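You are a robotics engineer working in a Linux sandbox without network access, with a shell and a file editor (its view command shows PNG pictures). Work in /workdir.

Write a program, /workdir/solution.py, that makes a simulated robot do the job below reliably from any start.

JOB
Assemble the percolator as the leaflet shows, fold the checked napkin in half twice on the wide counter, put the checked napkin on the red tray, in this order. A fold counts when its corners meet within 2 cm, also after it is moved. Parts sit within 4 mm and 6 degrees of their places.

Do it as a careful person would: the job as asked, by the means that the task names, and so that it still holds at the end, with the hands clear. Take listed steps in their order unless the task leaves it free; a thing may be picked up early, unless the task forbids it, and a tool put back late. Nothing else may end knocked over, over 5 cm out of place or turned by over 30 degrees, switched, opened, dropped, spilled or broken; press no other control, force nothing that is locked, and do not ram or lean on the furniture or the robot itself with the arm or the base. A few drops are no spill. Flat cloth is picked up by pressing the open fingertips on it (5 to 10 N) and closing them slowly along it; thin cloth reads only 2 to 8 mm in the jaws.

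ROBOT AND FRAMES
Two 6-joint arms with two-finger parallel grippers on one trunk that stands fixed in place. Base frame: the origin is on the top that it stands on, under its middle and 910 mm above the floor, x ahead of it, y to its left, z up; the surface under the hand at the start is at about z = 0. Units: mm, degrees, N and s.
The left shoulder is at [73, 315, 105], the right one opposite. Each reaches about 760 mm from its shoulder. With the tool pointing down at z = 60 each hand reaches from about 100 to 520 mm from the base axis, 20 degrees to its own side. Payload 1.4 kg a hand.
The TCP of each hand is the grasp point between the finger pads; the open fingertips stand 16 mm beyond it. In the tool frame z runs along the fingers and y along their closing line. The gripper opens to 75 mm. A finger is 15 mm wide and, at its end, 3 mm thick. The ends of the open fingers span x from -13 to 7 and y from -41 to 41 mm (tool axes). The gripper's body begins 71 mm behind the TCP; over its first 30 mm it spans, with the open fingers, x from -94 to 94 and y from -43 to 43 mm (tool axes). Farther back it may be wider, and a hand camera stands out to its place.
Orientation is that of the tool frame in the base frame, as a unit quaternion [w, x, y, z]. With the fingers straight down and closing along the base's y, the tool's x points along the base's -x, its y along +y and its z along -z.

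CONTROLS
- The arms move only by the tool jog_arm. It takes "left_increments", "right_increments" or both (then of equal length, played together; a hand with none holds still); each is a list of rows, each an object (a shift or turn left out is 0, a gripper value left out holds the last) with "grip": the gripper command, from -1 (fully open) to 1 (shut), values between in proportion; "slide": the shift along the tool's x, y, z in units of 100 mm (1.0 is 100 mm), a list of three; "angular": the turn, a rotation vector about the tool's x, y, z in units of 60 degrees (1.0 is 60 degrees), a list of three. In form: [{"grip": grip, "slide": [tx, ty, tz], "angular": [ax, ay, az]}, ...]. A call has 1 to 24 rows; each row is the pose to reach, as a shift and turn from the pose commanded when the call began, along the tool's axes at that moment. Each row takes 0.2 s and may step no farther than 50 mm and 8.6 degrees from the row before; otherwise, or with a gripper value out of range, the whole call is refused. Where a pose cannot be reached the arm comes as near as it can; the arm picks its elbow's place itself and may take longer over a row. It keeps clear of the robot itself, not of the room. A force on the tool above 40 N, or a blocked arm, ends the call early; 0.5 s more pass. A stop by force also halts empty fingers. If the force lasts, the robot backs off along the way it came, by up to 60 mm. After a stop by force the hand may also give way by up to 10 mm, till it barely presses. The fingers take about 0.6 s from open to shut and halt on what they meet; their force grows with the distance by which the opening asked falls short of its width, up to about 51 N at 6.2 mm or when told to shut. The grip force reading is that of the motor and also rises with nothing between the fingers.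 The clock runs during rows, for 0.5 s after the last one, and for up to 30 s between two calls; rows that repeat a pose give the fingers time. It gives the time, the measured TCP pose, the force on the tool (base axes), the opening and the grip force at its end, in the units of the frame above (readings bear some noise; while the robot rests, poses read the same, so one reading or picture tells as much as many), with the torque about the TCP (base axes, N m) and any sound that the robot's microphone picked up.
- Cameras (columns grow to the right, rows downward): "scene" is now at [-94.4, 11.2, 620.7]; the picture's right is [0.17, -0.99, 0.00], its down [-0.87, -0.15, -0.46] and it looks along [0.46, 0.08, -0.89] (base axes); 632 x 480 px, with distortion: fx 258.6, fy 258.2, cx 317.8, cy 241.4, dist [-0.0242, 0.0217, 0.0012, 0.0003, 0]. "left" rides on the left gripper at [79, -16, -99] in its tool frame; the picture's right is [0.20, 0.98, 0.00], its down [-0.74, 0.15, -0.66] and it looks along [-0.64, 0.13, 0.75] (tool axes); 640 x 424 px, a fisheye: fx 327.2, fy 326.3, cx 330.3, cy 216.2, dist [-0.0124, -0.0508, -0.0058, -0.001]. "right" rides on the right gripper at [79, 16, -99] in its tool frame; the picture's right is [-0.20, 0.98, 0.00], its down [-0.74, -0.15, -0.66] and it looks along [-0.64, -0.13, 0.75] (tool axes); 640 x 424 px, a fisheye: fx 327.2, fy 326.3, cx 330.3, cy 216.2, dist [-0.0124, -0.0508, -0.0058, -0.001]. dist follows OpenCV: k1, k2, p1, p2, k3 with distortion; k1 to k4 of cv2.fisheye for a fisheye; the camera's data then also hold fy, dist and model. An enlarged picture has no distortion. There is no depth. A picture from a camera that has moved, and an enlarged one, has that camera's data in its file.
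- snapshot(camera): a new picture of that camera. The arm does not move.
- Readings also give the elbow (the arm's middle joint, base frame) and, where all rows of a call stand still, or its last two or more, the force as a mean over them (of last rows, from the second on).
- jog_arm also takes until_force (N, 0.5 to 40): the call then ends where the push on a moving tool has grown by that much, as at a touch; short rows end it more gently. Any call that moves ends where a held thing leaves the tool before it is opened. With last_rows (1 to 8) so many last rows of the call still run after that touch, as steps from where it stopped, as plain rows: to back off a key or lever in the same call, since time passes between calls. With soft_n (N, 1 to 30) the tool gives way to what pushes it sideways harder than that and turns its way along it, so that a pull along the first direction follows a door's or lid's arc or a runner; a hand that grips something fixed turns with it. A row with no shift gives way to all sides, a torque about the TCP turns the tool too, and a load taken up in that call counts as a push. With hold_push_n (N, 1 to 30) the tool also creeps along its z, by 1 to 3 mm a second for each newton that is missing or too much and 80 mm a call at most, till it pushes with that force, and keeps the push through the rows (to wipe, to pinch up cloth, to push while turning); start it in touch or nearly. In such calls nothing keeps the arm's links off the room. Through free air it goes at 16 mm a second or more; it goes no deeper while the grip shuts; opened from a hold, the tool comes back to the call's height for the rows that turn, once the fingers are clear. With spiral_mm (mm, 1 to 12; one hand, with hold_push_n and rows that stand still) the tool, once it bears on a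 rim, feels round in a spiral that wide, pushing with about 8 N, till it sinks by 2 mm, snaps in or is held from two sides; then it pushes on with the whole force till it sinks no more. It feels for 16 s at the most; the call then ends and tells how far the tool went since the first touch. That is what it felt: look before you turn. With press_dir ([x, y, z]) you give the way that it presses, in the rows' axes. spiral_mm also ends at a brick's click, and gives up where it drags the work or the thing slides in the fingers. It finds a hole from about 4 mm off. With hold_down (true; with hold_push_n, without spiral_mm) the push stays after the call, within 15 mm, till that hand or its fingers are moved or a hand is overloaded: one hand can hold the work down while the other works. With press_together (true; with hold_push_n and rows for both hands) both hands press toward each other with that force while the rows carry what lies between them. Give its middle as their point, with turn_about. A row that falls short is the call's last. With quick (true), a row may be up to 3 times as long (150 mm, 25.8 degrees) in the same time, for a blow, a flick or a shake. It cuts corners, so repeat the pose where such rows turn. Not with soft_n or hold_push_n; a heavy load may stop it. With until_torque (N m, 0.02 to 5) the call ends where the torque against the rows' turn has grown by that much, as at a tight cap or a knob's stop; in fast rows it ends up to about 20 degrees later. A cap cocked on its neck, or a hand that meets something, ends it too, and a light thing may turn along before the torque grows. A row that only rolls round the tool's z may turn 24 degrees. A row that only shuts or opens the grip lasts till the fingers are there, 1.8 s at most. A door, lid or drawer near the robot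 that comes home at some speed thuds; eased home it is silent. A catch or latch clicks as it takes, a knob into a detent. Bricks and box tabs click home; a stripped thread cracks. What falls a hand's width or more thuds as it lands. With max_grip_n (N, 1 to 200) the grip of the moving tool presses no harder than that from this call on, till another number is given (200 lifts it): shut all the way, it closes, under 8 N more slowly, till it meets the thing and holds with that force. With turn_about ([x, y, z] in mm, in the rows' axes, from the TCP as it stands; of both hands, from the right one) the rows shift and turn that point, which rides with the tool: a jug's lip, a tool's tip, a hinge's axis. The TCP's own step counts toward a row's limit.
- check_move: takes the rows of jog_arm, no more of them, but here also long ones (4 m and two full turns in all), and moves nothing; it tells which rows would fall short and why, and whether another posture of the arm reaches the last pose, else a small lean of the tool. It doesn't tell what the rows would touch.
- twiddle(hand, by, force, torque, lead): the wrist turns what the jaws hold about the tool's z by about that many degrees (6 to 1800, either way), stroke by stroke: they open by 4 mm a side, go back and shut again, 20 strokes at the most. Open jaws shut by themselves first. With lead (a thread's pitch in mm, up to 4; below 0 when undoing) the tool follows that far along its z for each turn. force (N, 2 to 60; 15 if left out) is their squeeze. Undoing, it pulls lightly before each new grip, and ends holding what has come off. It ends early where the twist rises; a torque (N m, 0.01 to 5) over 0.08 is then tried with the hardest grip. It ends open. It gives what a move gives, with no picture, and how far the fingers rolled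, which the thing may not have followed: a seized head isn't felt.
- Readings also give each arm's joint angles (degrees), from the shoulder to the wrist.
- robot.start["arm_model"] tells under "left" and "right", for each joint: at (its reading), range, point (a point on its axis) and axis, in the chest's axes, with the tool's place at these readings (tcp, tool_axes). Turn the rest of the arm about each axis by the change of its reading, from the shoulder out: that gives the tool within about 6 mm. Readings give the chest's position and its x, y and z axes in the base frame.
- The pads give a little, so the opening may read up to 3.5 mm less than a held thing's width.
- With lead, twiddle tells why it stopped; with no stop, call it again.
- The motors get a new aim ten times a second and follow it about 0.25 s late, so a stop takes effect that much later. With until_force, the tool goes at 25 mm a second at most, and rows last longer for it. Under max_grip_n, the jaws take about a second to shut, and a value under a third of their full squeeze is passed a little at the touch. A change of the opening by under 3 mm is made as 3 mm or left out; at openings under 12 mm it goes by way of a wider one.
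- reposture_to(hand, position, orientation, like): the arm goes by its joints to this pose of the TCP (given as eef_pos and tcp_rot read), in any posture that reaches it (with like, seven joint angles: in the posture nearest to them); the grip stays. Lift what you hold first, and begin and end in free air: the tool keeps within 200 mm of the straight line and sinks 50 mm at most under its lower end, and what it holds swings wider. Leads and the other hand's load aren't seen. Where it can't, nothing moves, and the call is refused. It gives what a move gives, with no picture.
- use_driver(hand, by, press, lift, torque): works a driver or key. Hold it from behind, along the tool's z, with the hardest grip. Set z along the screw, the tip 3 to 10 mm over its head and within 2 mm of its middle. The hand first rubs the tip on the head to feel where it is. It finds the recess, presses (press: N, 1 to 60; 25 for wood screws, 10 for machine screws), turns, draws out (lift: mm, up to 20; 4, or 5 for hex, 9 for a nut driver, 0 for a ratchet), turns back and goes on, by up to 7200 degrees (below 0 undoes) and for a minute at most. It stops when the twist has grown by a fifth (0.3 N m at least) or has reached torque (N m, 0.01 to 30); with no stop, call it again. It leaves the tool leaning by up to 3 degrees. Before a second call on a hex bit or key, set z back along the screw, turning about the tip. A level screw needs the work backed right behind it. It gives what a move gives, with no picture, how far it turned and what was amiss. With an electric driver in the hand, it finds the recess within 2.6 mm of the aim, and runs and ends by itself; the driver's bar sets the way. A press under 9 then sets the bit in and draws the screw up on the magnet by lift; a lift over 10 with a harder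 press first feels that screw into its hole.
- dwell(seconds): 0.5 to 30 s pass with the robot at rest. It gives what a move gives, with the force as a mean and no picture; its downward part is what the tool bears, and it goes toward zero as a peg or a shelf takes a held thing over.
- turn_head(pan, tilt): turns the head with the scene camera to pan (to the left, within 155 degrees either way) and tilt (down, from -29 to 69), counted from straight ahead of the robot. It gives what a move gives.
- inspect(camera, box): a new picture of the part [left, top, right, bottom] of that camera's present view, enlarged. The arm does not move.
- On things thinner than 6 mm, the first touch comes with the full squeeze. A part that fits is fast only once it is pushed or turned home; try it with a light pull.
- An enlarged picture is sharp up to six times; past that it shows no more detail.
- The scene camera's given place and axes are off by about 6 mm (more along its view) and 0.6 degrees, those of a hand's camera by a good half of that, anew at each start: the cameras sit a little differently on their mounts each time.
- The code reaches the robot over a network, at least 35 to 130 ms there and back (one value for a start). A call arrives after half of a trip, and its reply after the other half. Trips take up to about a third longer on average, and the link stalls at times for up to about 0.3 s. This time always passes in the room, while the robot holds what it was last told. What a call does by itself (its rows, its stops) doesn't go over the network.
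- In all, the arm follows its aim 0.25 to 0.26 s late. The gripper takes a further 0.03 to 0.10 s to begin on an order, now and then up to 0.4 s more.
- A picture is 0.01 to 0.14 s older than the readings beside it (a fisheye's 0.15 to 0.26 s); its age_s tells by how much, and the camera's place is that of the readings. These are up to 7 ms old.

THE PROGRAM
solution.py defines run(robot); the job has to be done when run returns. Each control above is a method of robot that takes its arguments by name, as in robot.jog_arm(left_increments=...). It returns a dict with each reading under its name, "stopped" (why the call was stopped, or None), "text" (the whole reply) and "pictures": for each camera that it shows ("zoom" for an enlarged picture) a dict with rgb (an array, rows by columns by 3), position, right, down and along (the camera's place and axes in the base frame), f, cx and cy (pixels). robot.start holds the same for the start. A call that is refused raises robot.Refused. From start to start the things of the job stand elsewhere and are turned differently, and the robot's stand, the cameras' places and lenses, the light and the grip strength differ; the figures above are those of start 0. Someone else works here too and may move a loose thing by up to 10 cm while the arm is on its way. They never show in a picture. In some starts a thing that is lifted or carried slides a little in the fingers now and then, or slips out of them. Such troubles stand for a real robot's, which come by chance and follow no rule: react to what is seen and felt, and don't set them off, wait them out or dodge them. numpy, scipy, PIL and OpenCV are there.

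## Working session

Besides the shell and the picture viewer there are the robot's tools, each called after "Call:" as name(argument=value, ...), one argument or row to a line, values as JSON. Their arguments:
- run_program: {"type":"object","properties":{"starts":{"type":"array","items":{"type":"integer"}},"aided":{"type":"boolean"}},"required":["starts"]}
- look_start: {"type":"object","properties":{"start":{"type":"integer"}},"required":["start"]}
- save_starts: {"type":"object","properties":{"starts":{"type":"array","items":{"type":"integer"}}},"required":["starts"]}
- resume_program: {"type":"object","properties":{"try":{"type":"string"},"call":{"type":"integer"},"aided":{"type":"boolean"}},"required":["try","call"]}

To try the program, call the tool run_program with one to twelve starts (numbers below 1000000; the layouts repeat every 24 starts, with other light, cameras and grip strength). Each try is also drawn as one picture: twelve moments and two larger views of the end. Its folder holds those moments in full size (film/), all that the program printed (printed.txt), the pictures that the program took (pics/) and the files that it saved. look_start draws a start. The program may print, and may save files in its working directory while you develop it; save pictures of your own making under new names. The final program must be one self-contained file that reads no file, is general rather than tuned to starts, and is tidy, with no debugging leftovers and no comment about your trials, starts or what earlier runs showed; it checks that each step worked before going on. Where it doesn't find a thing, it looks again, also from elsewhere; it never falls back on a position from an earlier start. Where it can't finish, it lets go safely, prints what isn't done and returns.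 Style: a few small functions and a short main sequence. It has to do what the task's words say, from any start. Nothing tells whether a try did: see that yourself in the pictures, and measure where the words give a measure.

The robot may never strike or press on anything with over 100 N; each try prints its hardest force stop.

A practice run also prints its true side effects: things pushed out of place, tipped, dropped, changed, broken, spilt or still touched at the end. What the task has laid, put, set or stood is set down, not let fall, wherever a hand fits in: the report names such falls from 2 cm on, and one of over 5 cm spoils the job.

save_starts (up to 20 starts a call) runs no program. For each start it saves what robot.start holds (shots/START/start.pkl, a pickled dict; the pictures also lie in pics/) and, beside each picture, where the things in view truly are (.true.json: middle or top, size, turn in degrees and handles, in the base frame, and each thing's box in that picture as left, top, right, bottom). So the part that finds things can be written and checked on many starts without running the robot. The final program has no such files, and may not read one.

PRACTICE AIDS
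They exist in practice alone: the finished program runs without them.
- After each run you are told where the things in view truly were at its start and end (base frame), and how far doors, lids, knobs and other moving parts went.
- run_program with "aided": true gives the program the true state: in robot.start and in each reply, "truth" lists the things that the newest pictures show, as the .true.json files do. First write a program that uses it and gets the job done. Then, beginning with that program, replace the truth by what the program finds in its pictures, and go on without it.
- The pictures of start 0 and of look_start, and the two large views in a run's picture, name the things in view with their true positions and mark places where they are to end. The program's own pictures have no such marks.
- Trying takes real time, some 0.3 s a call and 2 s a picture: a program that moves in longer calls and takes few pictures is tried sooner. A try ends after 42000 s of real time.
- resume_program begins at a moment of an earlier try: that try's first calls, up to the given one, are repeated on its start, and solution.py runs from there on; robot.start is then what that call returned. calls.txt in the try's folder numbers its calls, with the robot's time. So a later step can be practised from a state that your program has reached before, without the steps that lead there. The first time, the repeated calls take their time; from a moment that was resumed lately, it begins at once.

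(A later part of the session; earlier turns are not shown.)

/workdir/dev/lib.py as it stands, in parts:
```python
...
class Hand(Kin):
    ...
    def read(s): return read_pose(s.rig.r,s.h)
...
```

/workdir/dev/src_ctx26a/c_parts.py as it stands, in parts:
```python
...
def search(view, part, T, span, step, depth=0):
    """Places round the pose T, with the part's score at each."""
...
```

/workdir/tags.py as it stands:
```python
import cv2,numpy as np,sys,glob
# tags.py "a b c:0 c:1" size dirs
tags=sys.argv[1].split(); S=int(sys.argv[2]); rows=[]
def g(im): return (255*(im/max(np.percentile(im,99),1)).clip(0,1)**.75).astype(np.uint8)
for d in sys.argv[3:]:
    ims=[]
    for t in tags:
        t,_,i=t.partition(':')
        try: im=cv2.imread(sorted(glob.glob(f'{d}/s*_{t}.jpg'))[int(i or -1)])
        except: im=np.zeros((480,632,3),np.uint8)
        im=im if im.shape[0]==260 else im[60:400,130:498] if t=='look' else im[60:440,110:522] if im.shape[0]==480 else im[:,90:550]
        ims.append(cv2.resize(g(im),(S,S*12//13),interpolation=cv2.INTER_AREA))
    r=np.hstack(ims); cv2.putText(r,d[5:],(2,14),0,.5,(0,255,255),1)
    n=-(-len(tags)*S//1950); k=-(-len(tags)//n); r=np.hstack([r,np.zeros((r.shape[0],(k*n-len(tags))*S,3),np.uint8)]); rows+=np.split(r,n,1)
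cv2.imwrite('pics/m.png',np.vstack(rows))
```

View /workdir/pics/m.png

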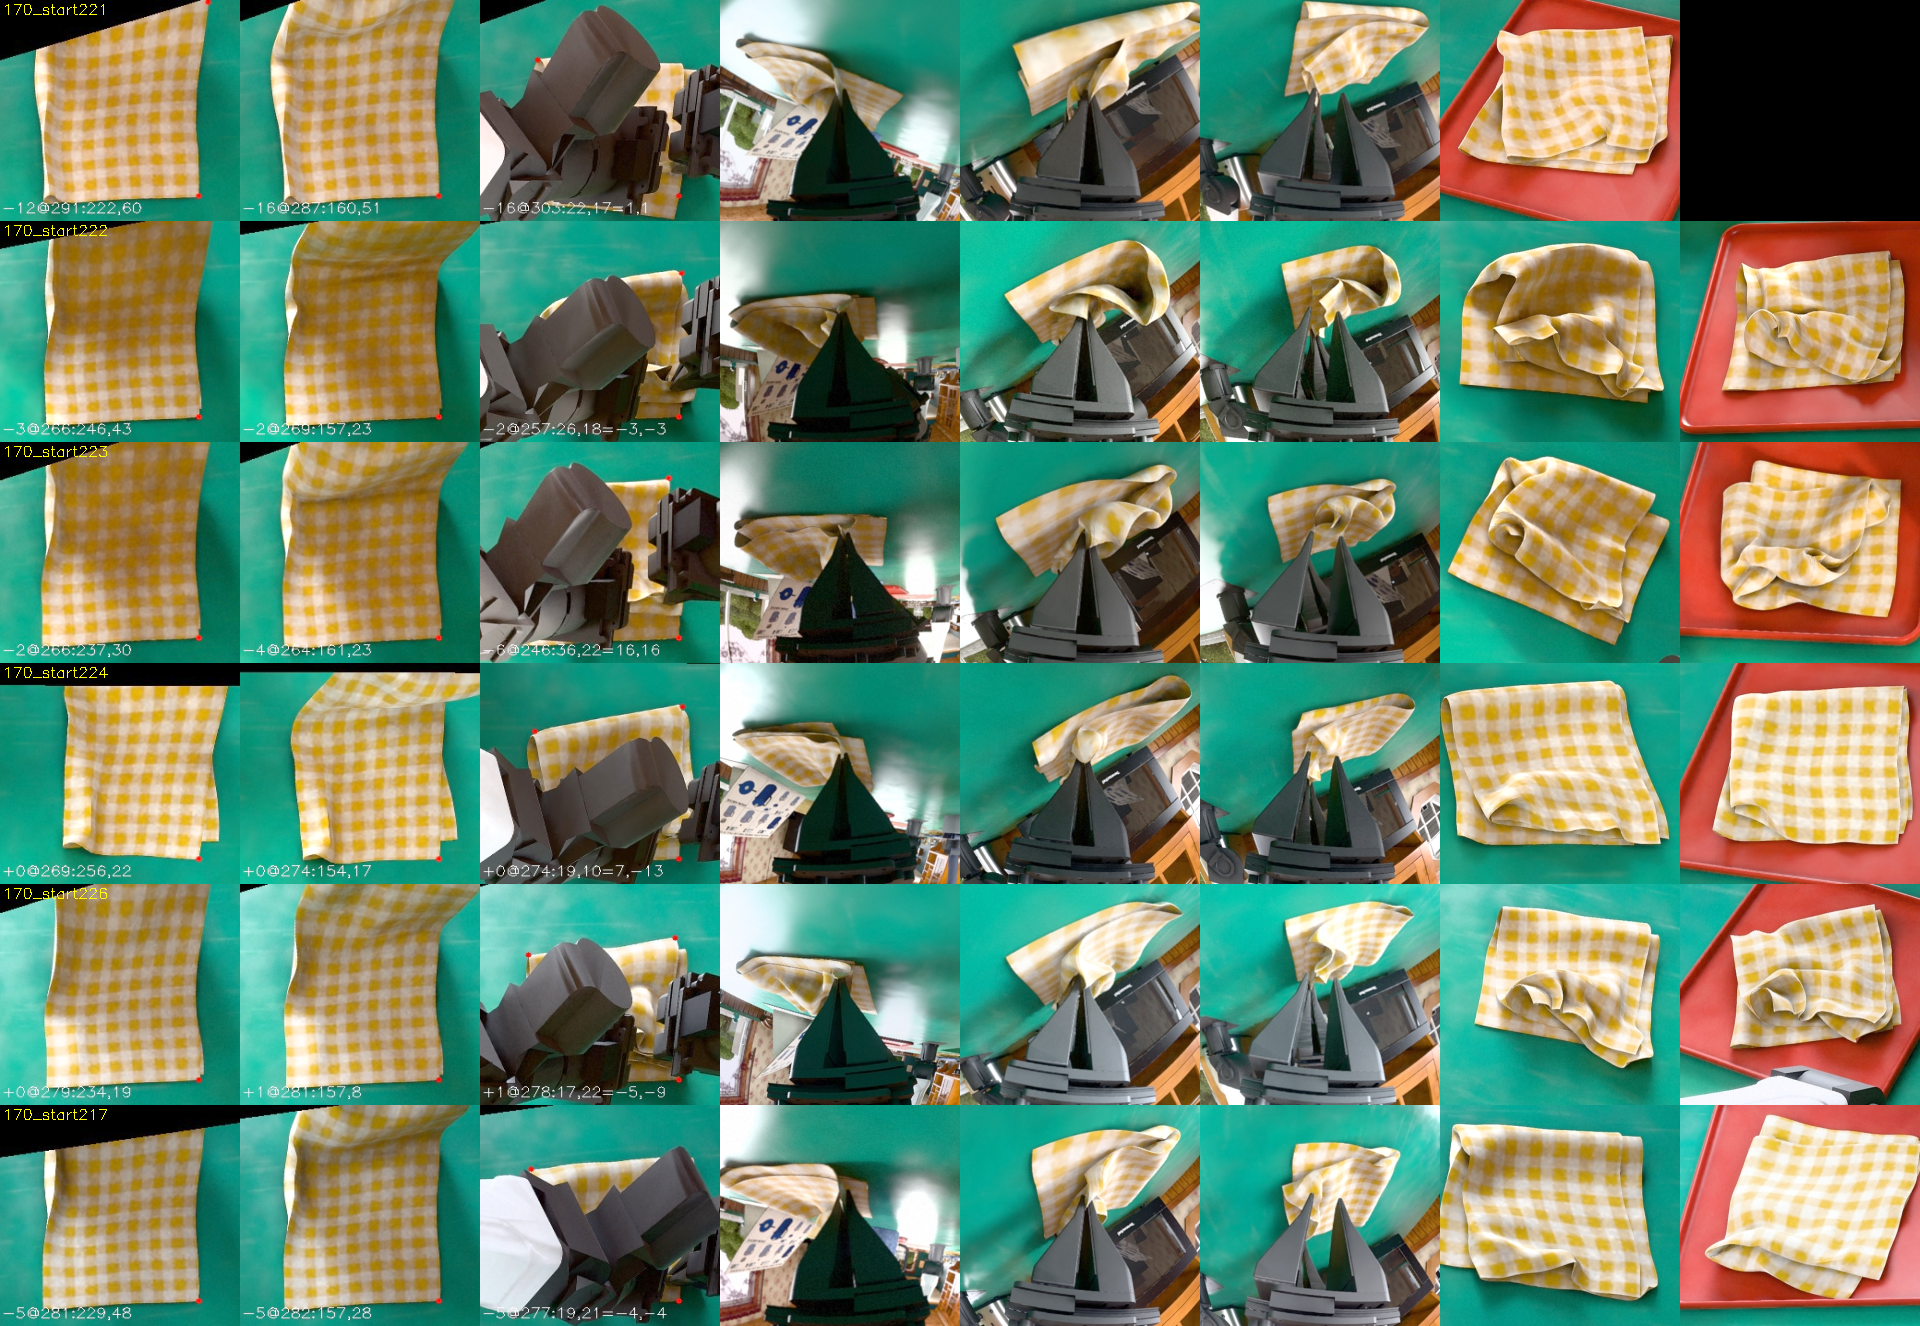

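```bash
cd /workdir && cat > tab.py <<'E'
import sys,re,ast,numpy as np
for d in sys.argv[1:]:
    try: L=open(d+'/out.txt').read().split('\n')
    except: continue
    i=[k for k,l in enumerate(L) if l.startswith('down')]
    if not i: continue
    i=i[-1]; nx=[l for l in L[i:] if l.startswith('look')][0]
    last=lambda p:([""]+[l[len(p):] for l in L[:i] if l.startswith(p)])[-1]
    g=re.search(r'gaps ([\d ]+) .*z (\d+)',nx); pre=re.search(r'(\[\[\S+)',last('look'))
    print(d[5:8],d[14:],max(map(int,g[1].split())),'z'+g[2],pre and pre[1],last('scrape r').replace(' [[','['),'|',last('scrape l'),'|',last('span').split()[0],last('span').split()[-1],last('lay').split()[0].split(':')[1])
E
python3 tab.py runs/16[89]_* runs/170_*
```

```text
168 145 22 z22 [[-11,1],[-11,-6]]  [5,0,(-23,4,1),(-23,14,1)] 2.00 42[-6,-3,12],[7,-3,15]] |  [3,7,(-35,4,6),(-48,24,-6)] 2.20 35 | 85+-0.7 118+1.1 232,53
168 159 16 z28 [[-9,0],[-9,0]]  [7,2,(-19,10,3),(-26,22,2)] 2.30 49[-3,-4,10],[2,-3,13]] |  [3,5,(-29,7,2),(-57,38,-16)] 2.10 47 | 101+-0.4 138+1.5 231,23
168 164 46 z44 [[-11,5],[-10,-1]]  [6,1,(-20,11,3),(-26,22,3)] 2.20 44[-3,-4,8],[4,-3,14]] |  [2,6,(-27,6,5),(-55,33,-8)] 2.00 46 | 96 109+0.9 248,24
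168 167 15 z27 [[-10,9],[-11,1]]  [5,2,(-15,10,2),(-21,23,2)] 2.60 54[-4,-2,6],[2,-3,11]] |  [5,4,(-30,4,3),(-64,34,-14)] 1.90 43 | 100 113+0.8 227,19
168 168 13 z34 [[-9,2],[-10,-3]]  [6,2,(-20,12,2),(-27,24,2)] 2.30 48[-2,-3,7],[5,-3,13]] |  [4,8,(-27,7,3),(-40,22,-8)] 1.70 38 | 100+-0.7 120+1.0 242,27
168 171 24 z35 [[-11,8],[-11,-2]]  [6,0,(-25,4,1),(-25,16,1)] 2.20 35[-7,-4,11],[2,-5,14]] |  [5,5,(-25,3,3),(-55,37,-12)] 1.80 44 | 97 112+1.0 231,32
168 176 12 z21 [[-6,2],[-7,0]]  [5,1,(-18,11,2),(-21,22,2)] 2.50 54[-5,-3,11],[-2,-3,15]] |  [3,6,(-35,16,-3),(-58,39,-12)] 2.20 43 | 113 125+1.2 234,20
168 177 40 z32 [[-10,6],[-11,-1]]  [4,1,(-20,11,0),(-28,25,-1)] 2.40 41[6,-2,0],[5,-1,13]] |  [4,6,(-28,4,4),(-53,34,-15)] 1.90 37 | 88 100+0.9 241,39
168 194 30 z25 [[-7,2],[-13,-3]]  [9,3,(-19,11,5),(-20,21,4)] 2.30 51[-6,-3,-2],[5,-3,3]] |  [3,8,(-30,12,8),(-54,37,-14)] 2.20 42 | 102+0.3 113+0.8 230,58
168 214 27 z25 [[-9,7],[-11,-2]]  [6,2,(-19,12,2),(-25,25,1)] 2.30 53[-2,-4,7],[6,-3,15]] |  [4,5,(-28,4,4),(-64,40,-14)] 2.00 41 | 97+0.5 117+1.0 241,10
168 215 17 z24 [[-9,10],[-13,1]]  [5,1,(-18,11,1),(-21,23,0)] 2.30 54[-4,-3,7],[2,-3,11]] |  [5,6,(-35,3,5),(-59,31,-7)] 1.80 39 | 93+-0.3 106+0.8 225,23
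169 145 17 z25 [[-14,1],[-14,-9]]  [7,2,(-22,3,3),(-21,14,2)] 1.70 49[-5,-3,16],[12,-3,16]] |  [3,6,(-32,4,5),(-50,23,-8)] 1.40 29 | 90+-0.5 120+0.8 245,47
169 148 19 z21 [[-4,0],[-6,4]]  [5,1,(-21,4,2),(-30,19,3)] 2.20 53[-8,1,12],[-4,1,13]] |  [5,4,(-21,3,3),(-45,29,-12)] 1.90 42 | 110+-0.3 135+0.8 234,9
169 154 23 z36 [[-9,5],[-9,-2]]  [5,1,(-19,10,1),(-29,24,1)] 2.60 44[4,-2,1],[5,-3,14]] |  [5,6,(-28,11,0),(-51,32,-15)] 1.90 43 | 92 115+1.0 237,22
169 162 14 z30 [[-10,8],[-10,1]]  [7,2,(-20,5,3),(-19,13,2)] 2.40 42[-6,-3,-3],[1,-3,0]] |  [4,6,(-27,5,6),(-61,36,-6)] 2.20 40 | 91 116+0.8 211,55
169 164 20 z28 [[-8,2],[-8,-1]]  [7,2,(-22,12,3),(-27,24,3)] 2.50 54[-2,-4,9],[4,-3,13]] |  [3,5,(-30,7,4),(-58,36,-11)] 2.00 45 | 101 122+1.2 236,14
169 165 16 z28 [[-7,2],[-8,4]]  [8,2,(-21,3,3),(-20,12,3)] 2.50 47[-2,-3,9],[-3,-4,11]] |  [4,2,(-31,13,-3),(-61,43,-12)] 2.30 44 | 101+-0.6 107+0.8 232,30
169 177 13 z22 [[-8,7],[-10,2]]  [5,1,(-21,13,1),(-22,24,0)] 3.40 53[0,-2,5],[2,-3,12]] |  [5,5,(-29,10,2),(-61,46,-10)] 1.40 45 | 104+2.0 145+0.8 234,29
169 194 18 z25 [[-6,5],[-9,3]]  [8,1,(-24,10,2),(-26,20,2)] 2.90 54[-2,-3,10],[-1,-4,12]] |  [4,2,(-33,4,1),(-58,34,-16)] 1.60 37 | 113+1.1 145+0.7 237,23
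169 214 24 z44 [[-7,6],[-8,2]]  [5,1,(-19,13,1),(-18,24,1)] 2.00 54[-2,-4,6],[-2,-3,14]] |  [6,6,(-30,3,5),(-48,15,-2)] 2.00 39 | 101+-0.4 118+1.0 213,-13
170 216 18 z27 [[-9,4],[-10,0]]  [6,2,(-23,5,3),(-27,14,4)] 1.80 48[-5,-4,13],[2,-3,14]] |  [4,4,(-35,4,4),(-68,35,-9)] 2.20 45 | 107 132+1.1 230,21
170 217 22 z29 [[-11,2],[-12,-7]]  [6,0,(-22,11,1),(-22,22,1)] 2.20 51[-8,-4,-3],[10,-4,-4]] |  [1,5,(-36,4,3),(-55,31,-14)] 1.80 42 | 92 101+0.8 229,48
170 218 11 z26 [[-4,4],[-6,6]]  [7,2,(-19,10,4),(-18,20,4)] 2.20 52[0,-3,8],[-2,-3,-1]] |  [3,7,(-35,9,7),(-51,24,-13)] 1.80 47 | 112+-0.3 132+1.3 233,12
170 219 14 z28 [[-10,7],[-11,3]]  [4,0,(-18,10,-1),(-27,25,-1)] 2.30 53[-7,-3,10],[-2,-3,12]] |  [6,4,(-31,5,3),(-62,36,-9)] 1.90 49 | 90+0.3 112+1.2 230,25
170 220 29 z31 [[-8,5],[-8,3]]  [4,0,(-21,4,3),(-22,14,4)] 2.10 46[3,3,17],[2,5,-16]] |  [4,6,(-31,6,3),(-53,29,-8)] 2.10 40 | 89+0.8 108+0.8 221,41
170 221 29 z30 [[-9,7],[-12,-3]]  [7,0,(-23,5,2),(-20,14,1)] 2.30 45[-6,-3,-2],[2,-4,3]] |  [4,6,(-36,3,4),(-50,21,-7)] 2.00 36 | 93 91+4.9 222,60
170 222 38 z56 [[-10,6],[-10,-1]]  [6,1,(-20,11,2),(-25,23,1)] 2.00 43[-7,-3,12],[1,-2,15]] |  [6,5,(-29,3,4),(-62,31,-7)] 1.90 44 | 93+-0.8 103+0.7 246,43
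170 223 48 z42 [[-10,4],[-11,-1]]  [5,1,(-23,11,3),(-28,24,4)] 2.50 44[1,-2,5],[5,-2,14]] |  [4,6,(-32,4,4),(-51,31,-12)] 1.90 40 | 99 115+0.9 237,30
170 224 31 z28 [[-21,21],[-27,-8]]  [6,1,(-22,4,2),(-22,14,1)] 2.10 41[-1,-3,3],[9,-2,0]] |  [6,5,(-45,15,0),(-59,27,-6)] 2.10 36 | 73 108+0.9 256,22
170 225 12 z28 [[-8,7],[-9,3]]  [6,0,(-29,5,1),(-29,16,0)] 2.20 52[-1,-4,4],[6,-3,-3]] |  [5,6,(-31,3,5),(-65,36,-10)] 1.90 37 | 108 137+1.0 223,-7
170 226 37 z36 [[-8,6],[-10,0]]  [4,0,(-19,9,1),(-26,23,1)] 2.40 42[-3,-1,5],[2,-2,11]] |  [4,6,(-22,4,4),(-42,19,-8)] 2.00 40 | 101 105+0.9 234,19
170 227 14 z40 [[-6,8],[-7,4]]  [7,1,(-19,11,3),(-21,22,2)] 2.70 54[-2,-3,9],[-2,-3,13]] |  [6,5,(-31,5,4),(-41,24,-14)] 1.70 45 | 103 129+1.1 228,14
```

```bash
cd /workdir && python3 tags.py "c C L:1 R d:0 d:1 p:0 z" 240 runs/170_start21[689] runs/170_start22[057]
```

```text
(no output)
```

View /workdir/pics/m.png

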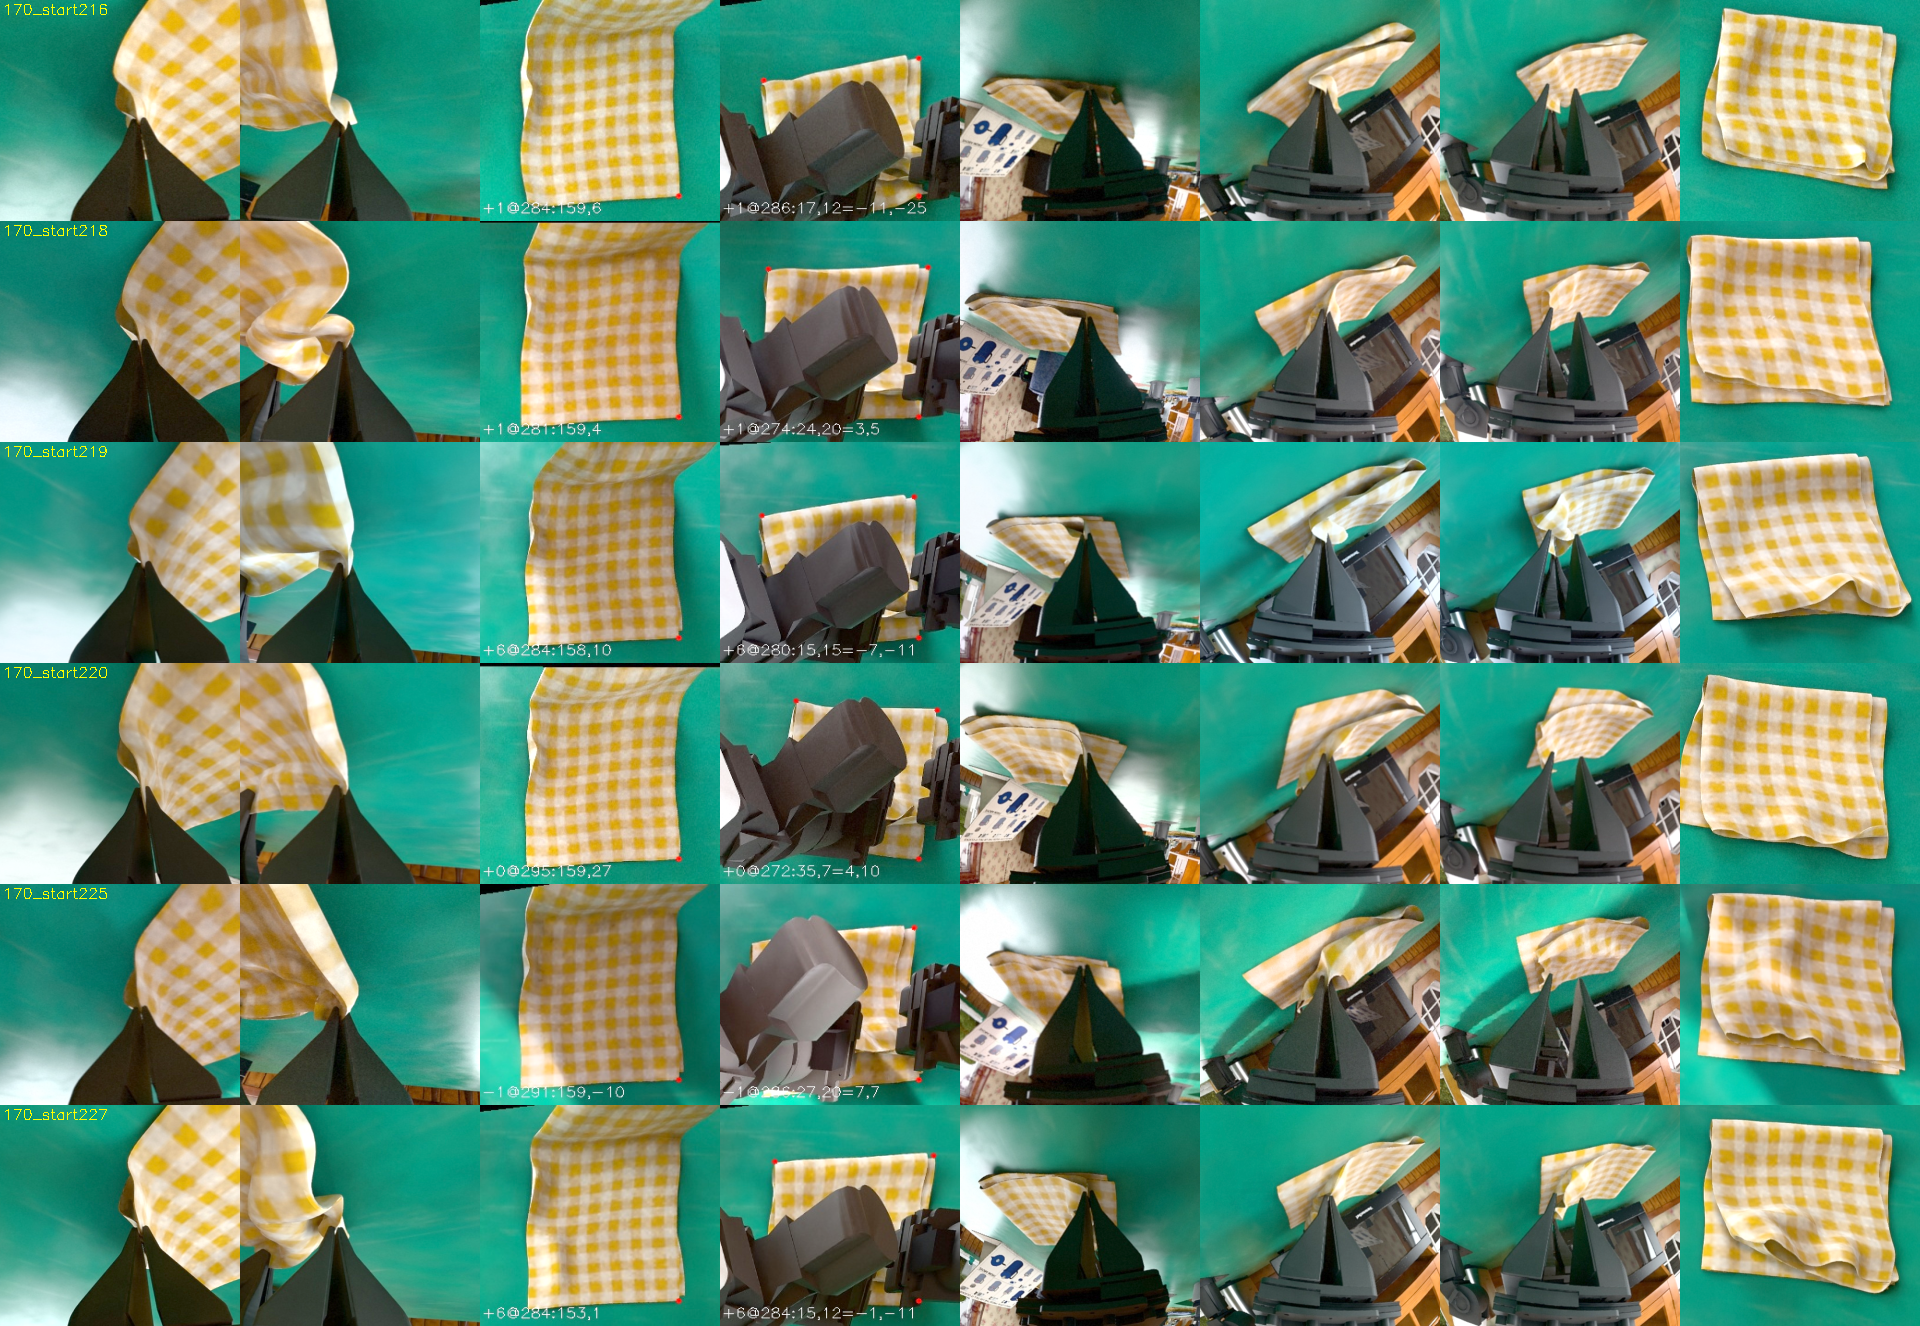

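```bash
cd /workdir; python3 tags.py "a b c A B C d:1 p:1" 240 runs/170_start22[236] runs/168_start177 runs/170_start216 runs/170_start225; grep -h "^held" runs/170_start22[236]/out.txt
```

```text
held [[35,27,26],[37,21,19],[330,-7,0],[339,-3,1]] [35 29 22] [ 34 125 24] # 394
held [[38,16,29],[37,15,19],[328,-8,0],[337,-5,1]] [35 27 23] [ 43 133 15] # 367
held [[44,4,28],[45,3,20],[333,8,0],[340,14,1]] [43 22 22] [ 50 126 24] # 381
```

View /workdir/pics/m.png

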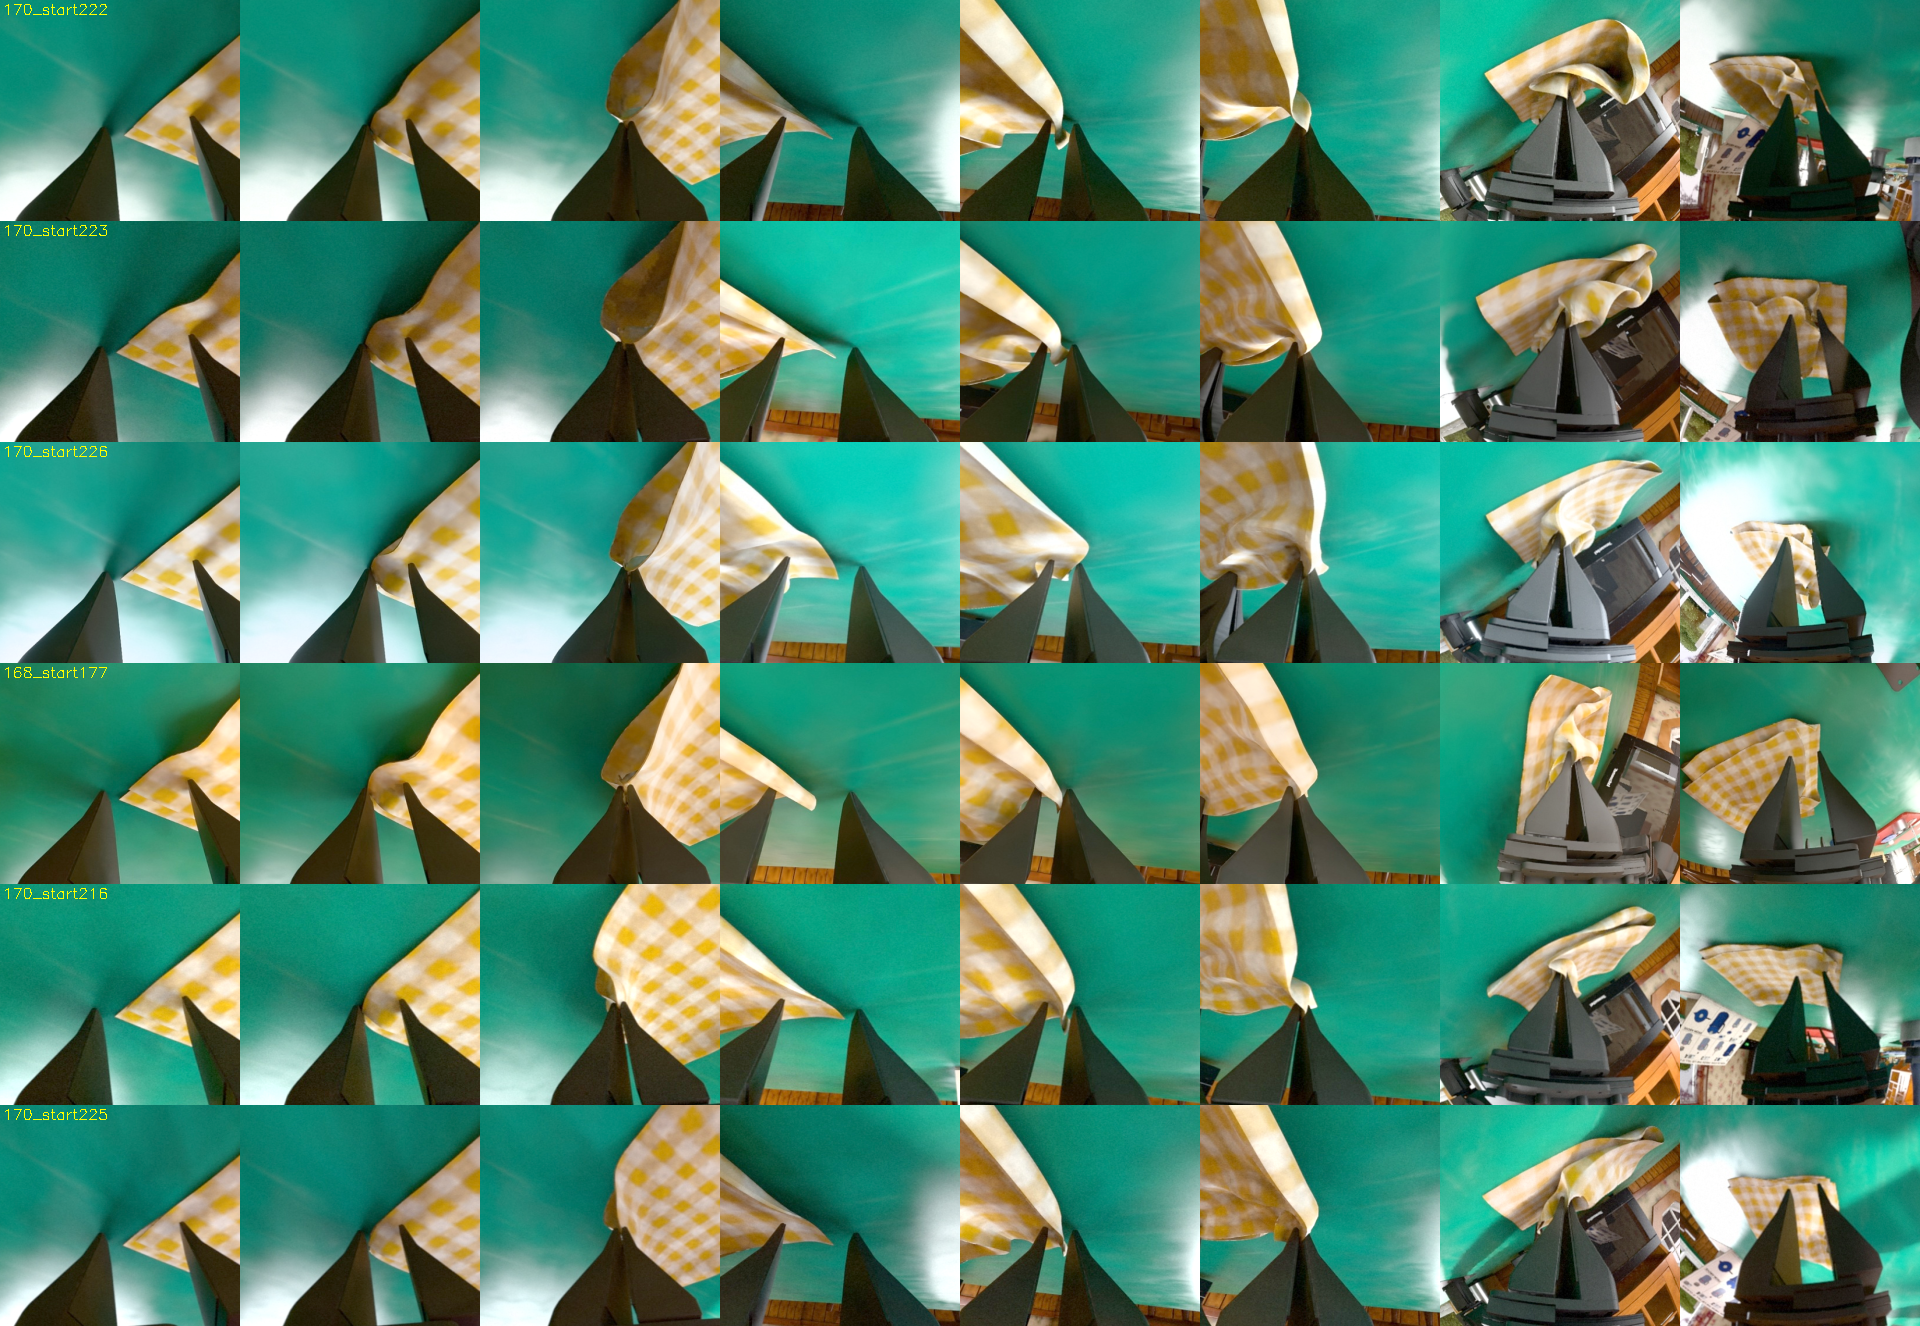

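```bash
cd /workdir && cat > grips.py <<'E'
import sys,re,glob,cv2,numpy as np
R=[]
def g(im): return (255*(im/max(np.percentile(im,99),1)).clip(0,1)**.75).astype(np.uint8)
for d in sys.argv[1:]:
    L=open(d+'/out.txt').read().split('\n'); sp=[l for l in L if l.startswith('span')]; sr=[l for l in L if l.startswith('scrape r')]
    if not sp: continue
    span=int(re.match(r'\d+',sp[0].split()[-1])[0]); i=[k for k,l in enumerate(L) if l.startswith('down')]
    gp=max(map(int,re.search(r'gaps ([\d ]+) ',[l for l in L[i[-1]:] if l.startswith('look')][0])[1].split())) if i else 0
    ims=[cv2.resize(g(cv2.imread(sorted(glob.glob(f'{d}/s*_{t}.jpg'))[-1])[100:340,190:470]),(160,137),interpolation=cv2.INTER_AREA) for t in 'abc']
    r=np.hstack(ims); cv2.putText(r,f'{d[14:]} span{span} gap{gp} '+' '.join(sr[-1].split()[2:5]),(2,12),0,.45,(0,0,0),1); R.append((span,r))
R=[r for _,r in sorted(R,key=lambda x:x[0])]; R+=[R[0]*0]*(-len(R)%4)
cv2.imwrite('pics/m.png',np.vstack([np.hstack(R[i:i+4]) for i in range(0,len(R),4)]))
E
python3 grips.py runs/16[89]_* runs/170_*
```

```text
(no output)
```

View /workdir/pics/m.png

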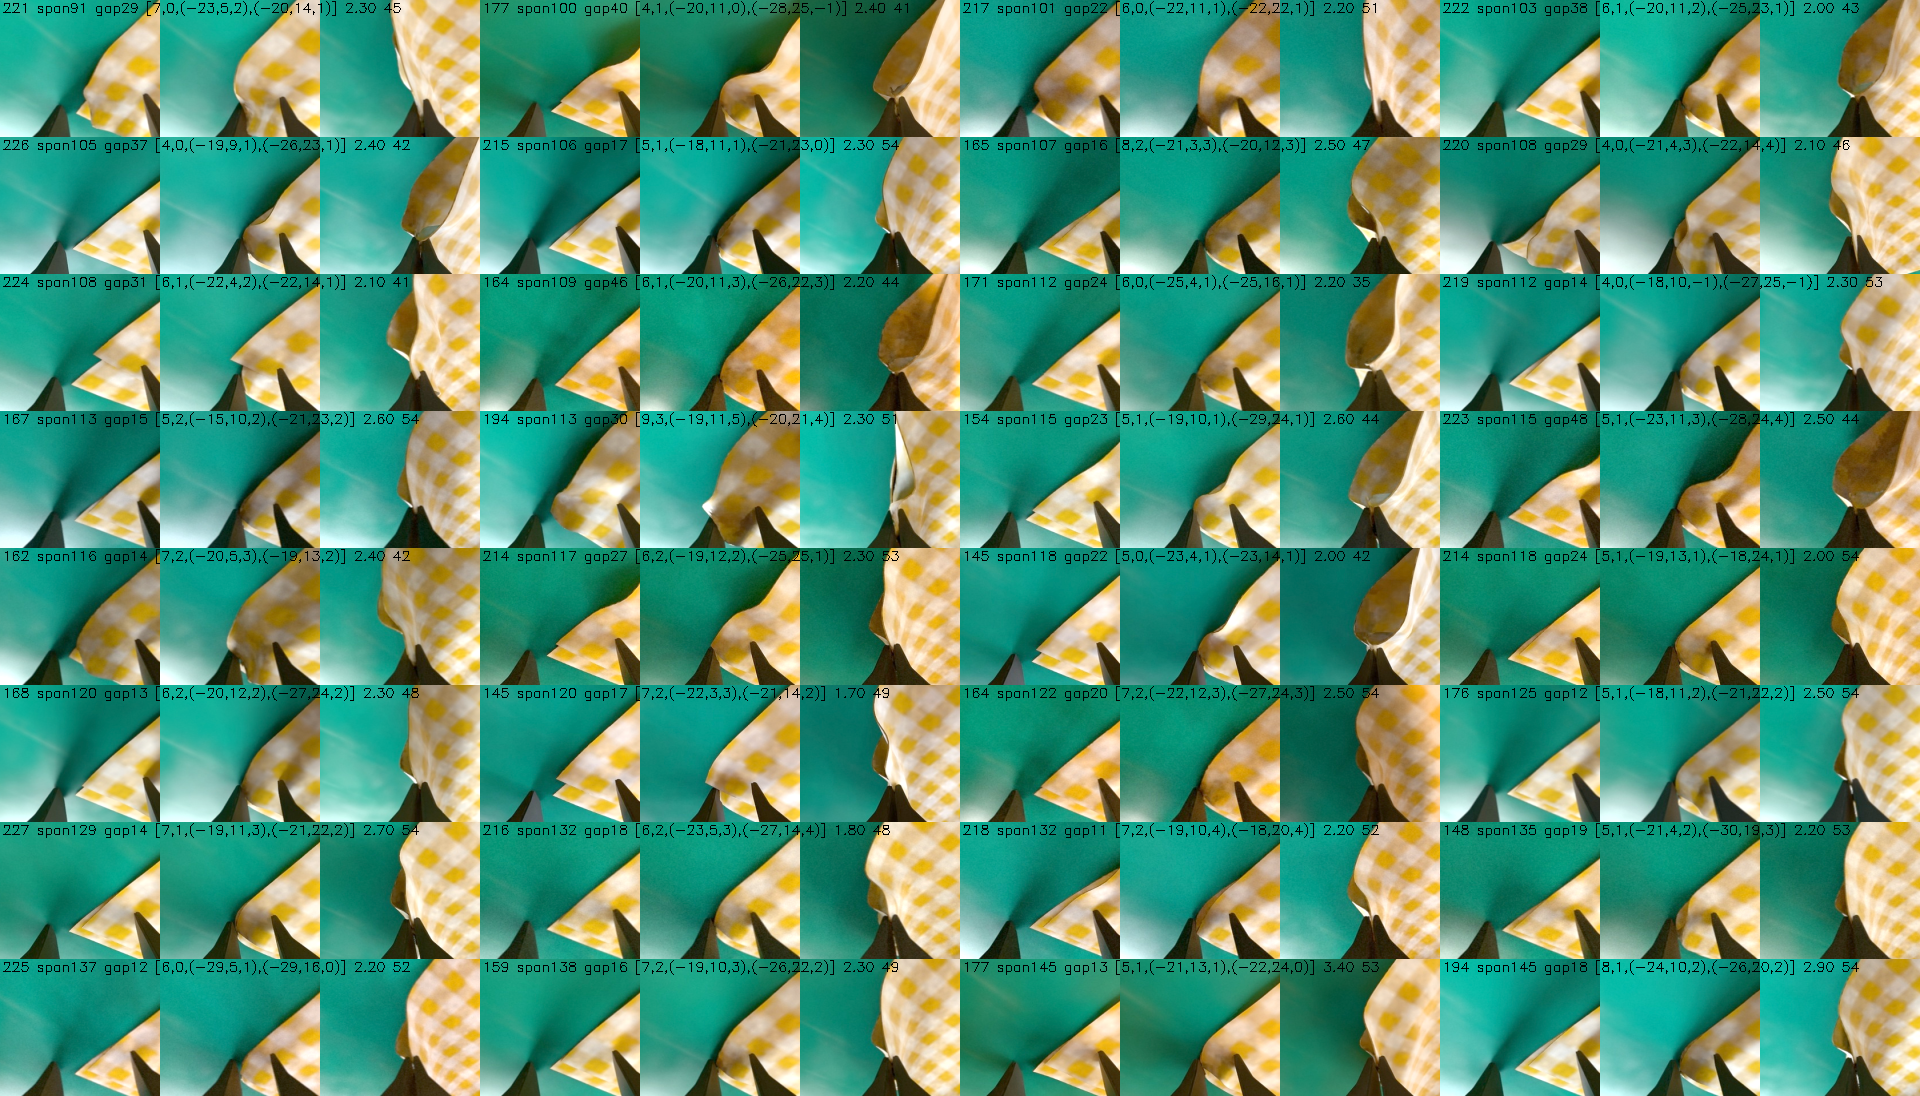

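```bash
cd /workdir; cat > f1.py <<'E'
import sys,re,ast,numpy as np
X=[]
for d in sys.argv[1:]:
    L=open(d+'/out.txt').read().split('\n'); i=[k for k,l in enumerate(L) if re.match(r'look.*gaps \d+ \d+ \[\[',l)]
    if not i: continue
    last=lambda p:[l for l in L[:i[0]] if l.startswith(p)][-1]
    o=np.array(ast.literal_eval(re.search(r'(\[\[\S+)',L[i[0]])[1])); gl,gr=last('gath l').split(),last('gath r').split()
    f=lambda g:[float(g[2][1:]),float(g[-4].split(',')[1]),float(g[-1])]
    st=re.findall(r'\[ ?(-?\d+)',last('stances')); lk=re.findall(r'-?\d+',last('look'))
    row=[*f(gl),*f(gr),o[1,0],o[0,0],o[:,1].mean(),int(st[0]),int(lk[2])]; X.append(row)
    sr=[l for l in L if l.startswith('scrape r')]
    print(d[5:8],d[14:],*[f'{v:4.0f}' for v in row],'|',*([s[9:] for s in sr[:-1]]))
X=np.array(X); X=X[np.abs(X[:,6])<12]; print(X.mean(0).round(1),X.std(0).round(1)); print(np.corrcoef(X.T)[6:9].round(2))
E
python3 f1.py runs/16[789]_* runs/170_*
```

```text
167 167    2   12    2   -3   15   -4    6   -3  -14   20    3 |
167 174    3    2   10   -2    6    4    0   -6  -10    0   -1 |
167 194   -0    9    1    0   10    0    1   -1  -10   10   -2 | [7,2,(-20,10,4),(-24,21,3)] 1.60 8 [[2,-55,52],[6,-4,18]]
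167 205    2   10   -6   -2    5   -8    7  -11  -14   25   -5 |
167 207    2    2   -9   -2    7    9   -5   -1   -8   10  -11 |
167 213    3    8    3   -0   15   -7    6   -3   -7   25   -3 |
167 214    0    5    5   -2    5   11    2   -8  -10    0    2 |
167 215    4    7   23   -2   10   -9   38   -4  -29   20   -1 | [6,0,(-17,10,1),(-20,22,1)] 2.10 6 [[1,-60,53],[46,-4,13]] [7,1,(-21,13,1),(-24,26,0)] 1.60 28 [[41,-3,2],[55,-21,25]] [7,0,(-13,11,-1),(-19,23,0)] 2.30 0 [[-13,-66,53],[34,-5,12]] [5,1,(-22,12,0),(-26,24,0)] 2.30 19 [[33,-3,15],[69,-26,8]]
168 145    0    8   -5   -1   16   -4    4   -1  -10   20    9 |
168 159    4    3   -1   -2    6    7   -2    0   -8    5  -12 |
168 164    8    5   -2   -3    3    2    0   -5  -10    5   -9 |
168 167    1    4    0   -1    6   -1   -3   -9  -10  -10    1 |
168 168   -3    8   -4   -2   11  -10    2   -4   -9   10    4 |
168 171    1    0    3    0    3    5    1   -8  -10    0   20 |
168 176    1    1    6   -0    6    4   -2   -2   -6    0   11 |
168 177    0    3    1   -1    7   -3    1   -5  -10    0    7 |
168 194    1   11    3   -1   11   -3    2   -3  -10   10   -1 | [7,2,(-24,3,3),(-24,13,2)] 1.60 4 [[4,-57,54],[7,-3,17]]
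168 205    0   19    0   -2    8   -2   30   -4  -20   25   -5 | [7,2,(-21,12,4),(-25,22,5)] 1.90 0 [[-3,-68,54],[33,-6,17]] [6,1,(-24,4,3),(-28,14,3)] 2.20 17 [[34,-6,-4],[60,-25,-6]] [6,1,(-25,13,3),(-26,23,4)] 2.40 15 [[32,-5,-7],[60,-32,4]] [7,0,(-25,3,2),(-29,16,3)] 1.90 10 [[32,-6,-2],[58,-30,9]]
168 214    4    1    3   -2    6   12    2   -7  -10    0    2 |
168 215    0    3   -3   -0    5    6   -4  -10  -10  -10    1 |
169 145   -1    2   -3   -0   12   -3    7   -2  -14   10   11 |
169 148    1    4    2   -1    4    1   -3   -1   -4    0    3 |
169 154    1    5    1   -0    8    1    2   -5   -9    0   -4 |
169 162    2   -1    5   -0    5    2   -2   -7   -9   10    8 | [7,2,(-22,5,3),(-17,15,3)] 1.70 7 [[0,-56,54],[3,-4,16]]
169 164    1    7    2   -4    8   -5    1   -2   -8   10   -9 |
169 165   -1    4    0   -0   10   -6   -6   -2   -7   10   -2 |
169 171    0    1    2   -1    3    3    1   -7  -10    0   20 |
169 177   -0    3    4   -2    7    3   -3   -7   -8   -5    5 |
169 194    3    2  -12    0    8   -3   -6   -6   -6    0   -2 |
169 205  -27    7   68   -1    6    3   68   12  -37    0  -12 |
169 214    3    3    3   -2    5    4   -4   -6   -6   -5    3 |
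170 216    1    6   -2   -1   10   -3   -1   -4  -10   10    3 |
170 217    1    3   -1   -1   10   -4    6   -2  -12   10    8 | [6,2,(-22,3,3),(-26,14,3)] 1.50 10 [[-4,-53,54],[10,-2,18]]
170 218   -1   -4    5   -2   10   -3   -8   -3   -5    0   -1 |
170 219   -1    2   -3    1    7   -4   -4   -8  -10    0   21 |
170 220    1    3    2   -0    5   -5   -3   -5   -7    0    4 | [5,-1,(-24,4,2),(-24,15,3)] 1.50 3 [[10,-55,53],[-4,2,10]]
170 221    0    2    1   -0    6    1    1   -7  -10    0   14 | [6,1,(-25,4,2),(-24,14,2)] 2.30 0 [[2,-61,52],[6,-1,16]]
170 222    4    0    3   -1    5   15    0   -6  -10    0    2 |
170 223    3    0    0   -1    7    1    0   -5  -10    0   12 |
170 224    5   -0    2   -5    6  -13    4  -21  -24    0   11 |
170 225   -1    3    2    1    4    8   -5   -8   -8   -5    6 |
170 226    3    4    1   -2    6    1   -2   -6   -8    0   -4 |
170 227    0    3   -1   -1    4   -2   -4   -8   -7    0    6 |
[ 1.3  3.7  0.5 -1.2  7.3  0.2 -0.3 -5.4 -9.5  4.1  3.3] [1.9 3.3 4.  1.1 3.2 5.9 3.8 3.7 3.1 8.2 7.8]
[[ 0.12  0.48  0.03 -0.26  0.41 -0.28  1.   -0.05 -0.61  0.6   0.12]
 [-0.21  0.26 -0.07  0.22  0.46  0.1  -0.05  1.    0.62  0.37 -0.32]
 [-0.24 -0.13  0.06  0.43 -0.08  0.31 -0.61  0.62  1.   -0.17 -0.26]]
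```

```bash
cd /workdir && python3 - <<'E'
import cv2,numpy as np,glob
def g(im): return (255*(im/max(np.percentile(im,99),1)).clip(0,1)**.6).astype(np.uint8)
rows=[]
for d in ('170_start223','170_start226','170_start227','170_start218'):
    rows.append(np.hstack([cv2.resize(g(cv2.imread(sorted(glob.glob(f'runs/{d}/s*_{t}.jpg'))[-1])[20:400,160:540]),(480,480)) for t in 'bc']))
cv2.imwrite('pics/m.png',np.vstack([np.hstack(rows[:2]),np.hstack(rows[2:])]))
E
ls dev/sim; wc -l dev/sim/*.py
```

```text
MUJOCO_LOG.TXT
cl.py
fl.py
r.pkl
strip12.pkl
strip16.pkl
strip20.pkl
strip8.pkl
t0.py
t1.py
t2.py
t3.py
t4.py
   79 dev/sim/cl.py
  132 dev/sim/fl.py
   10 dev/sim/t0.py
   11 dev/sim/t1.py
   13 dev/sim/t2.py
    8 dev/sim/t3.py
    9 dev/sim/t4.py
  262 total
```

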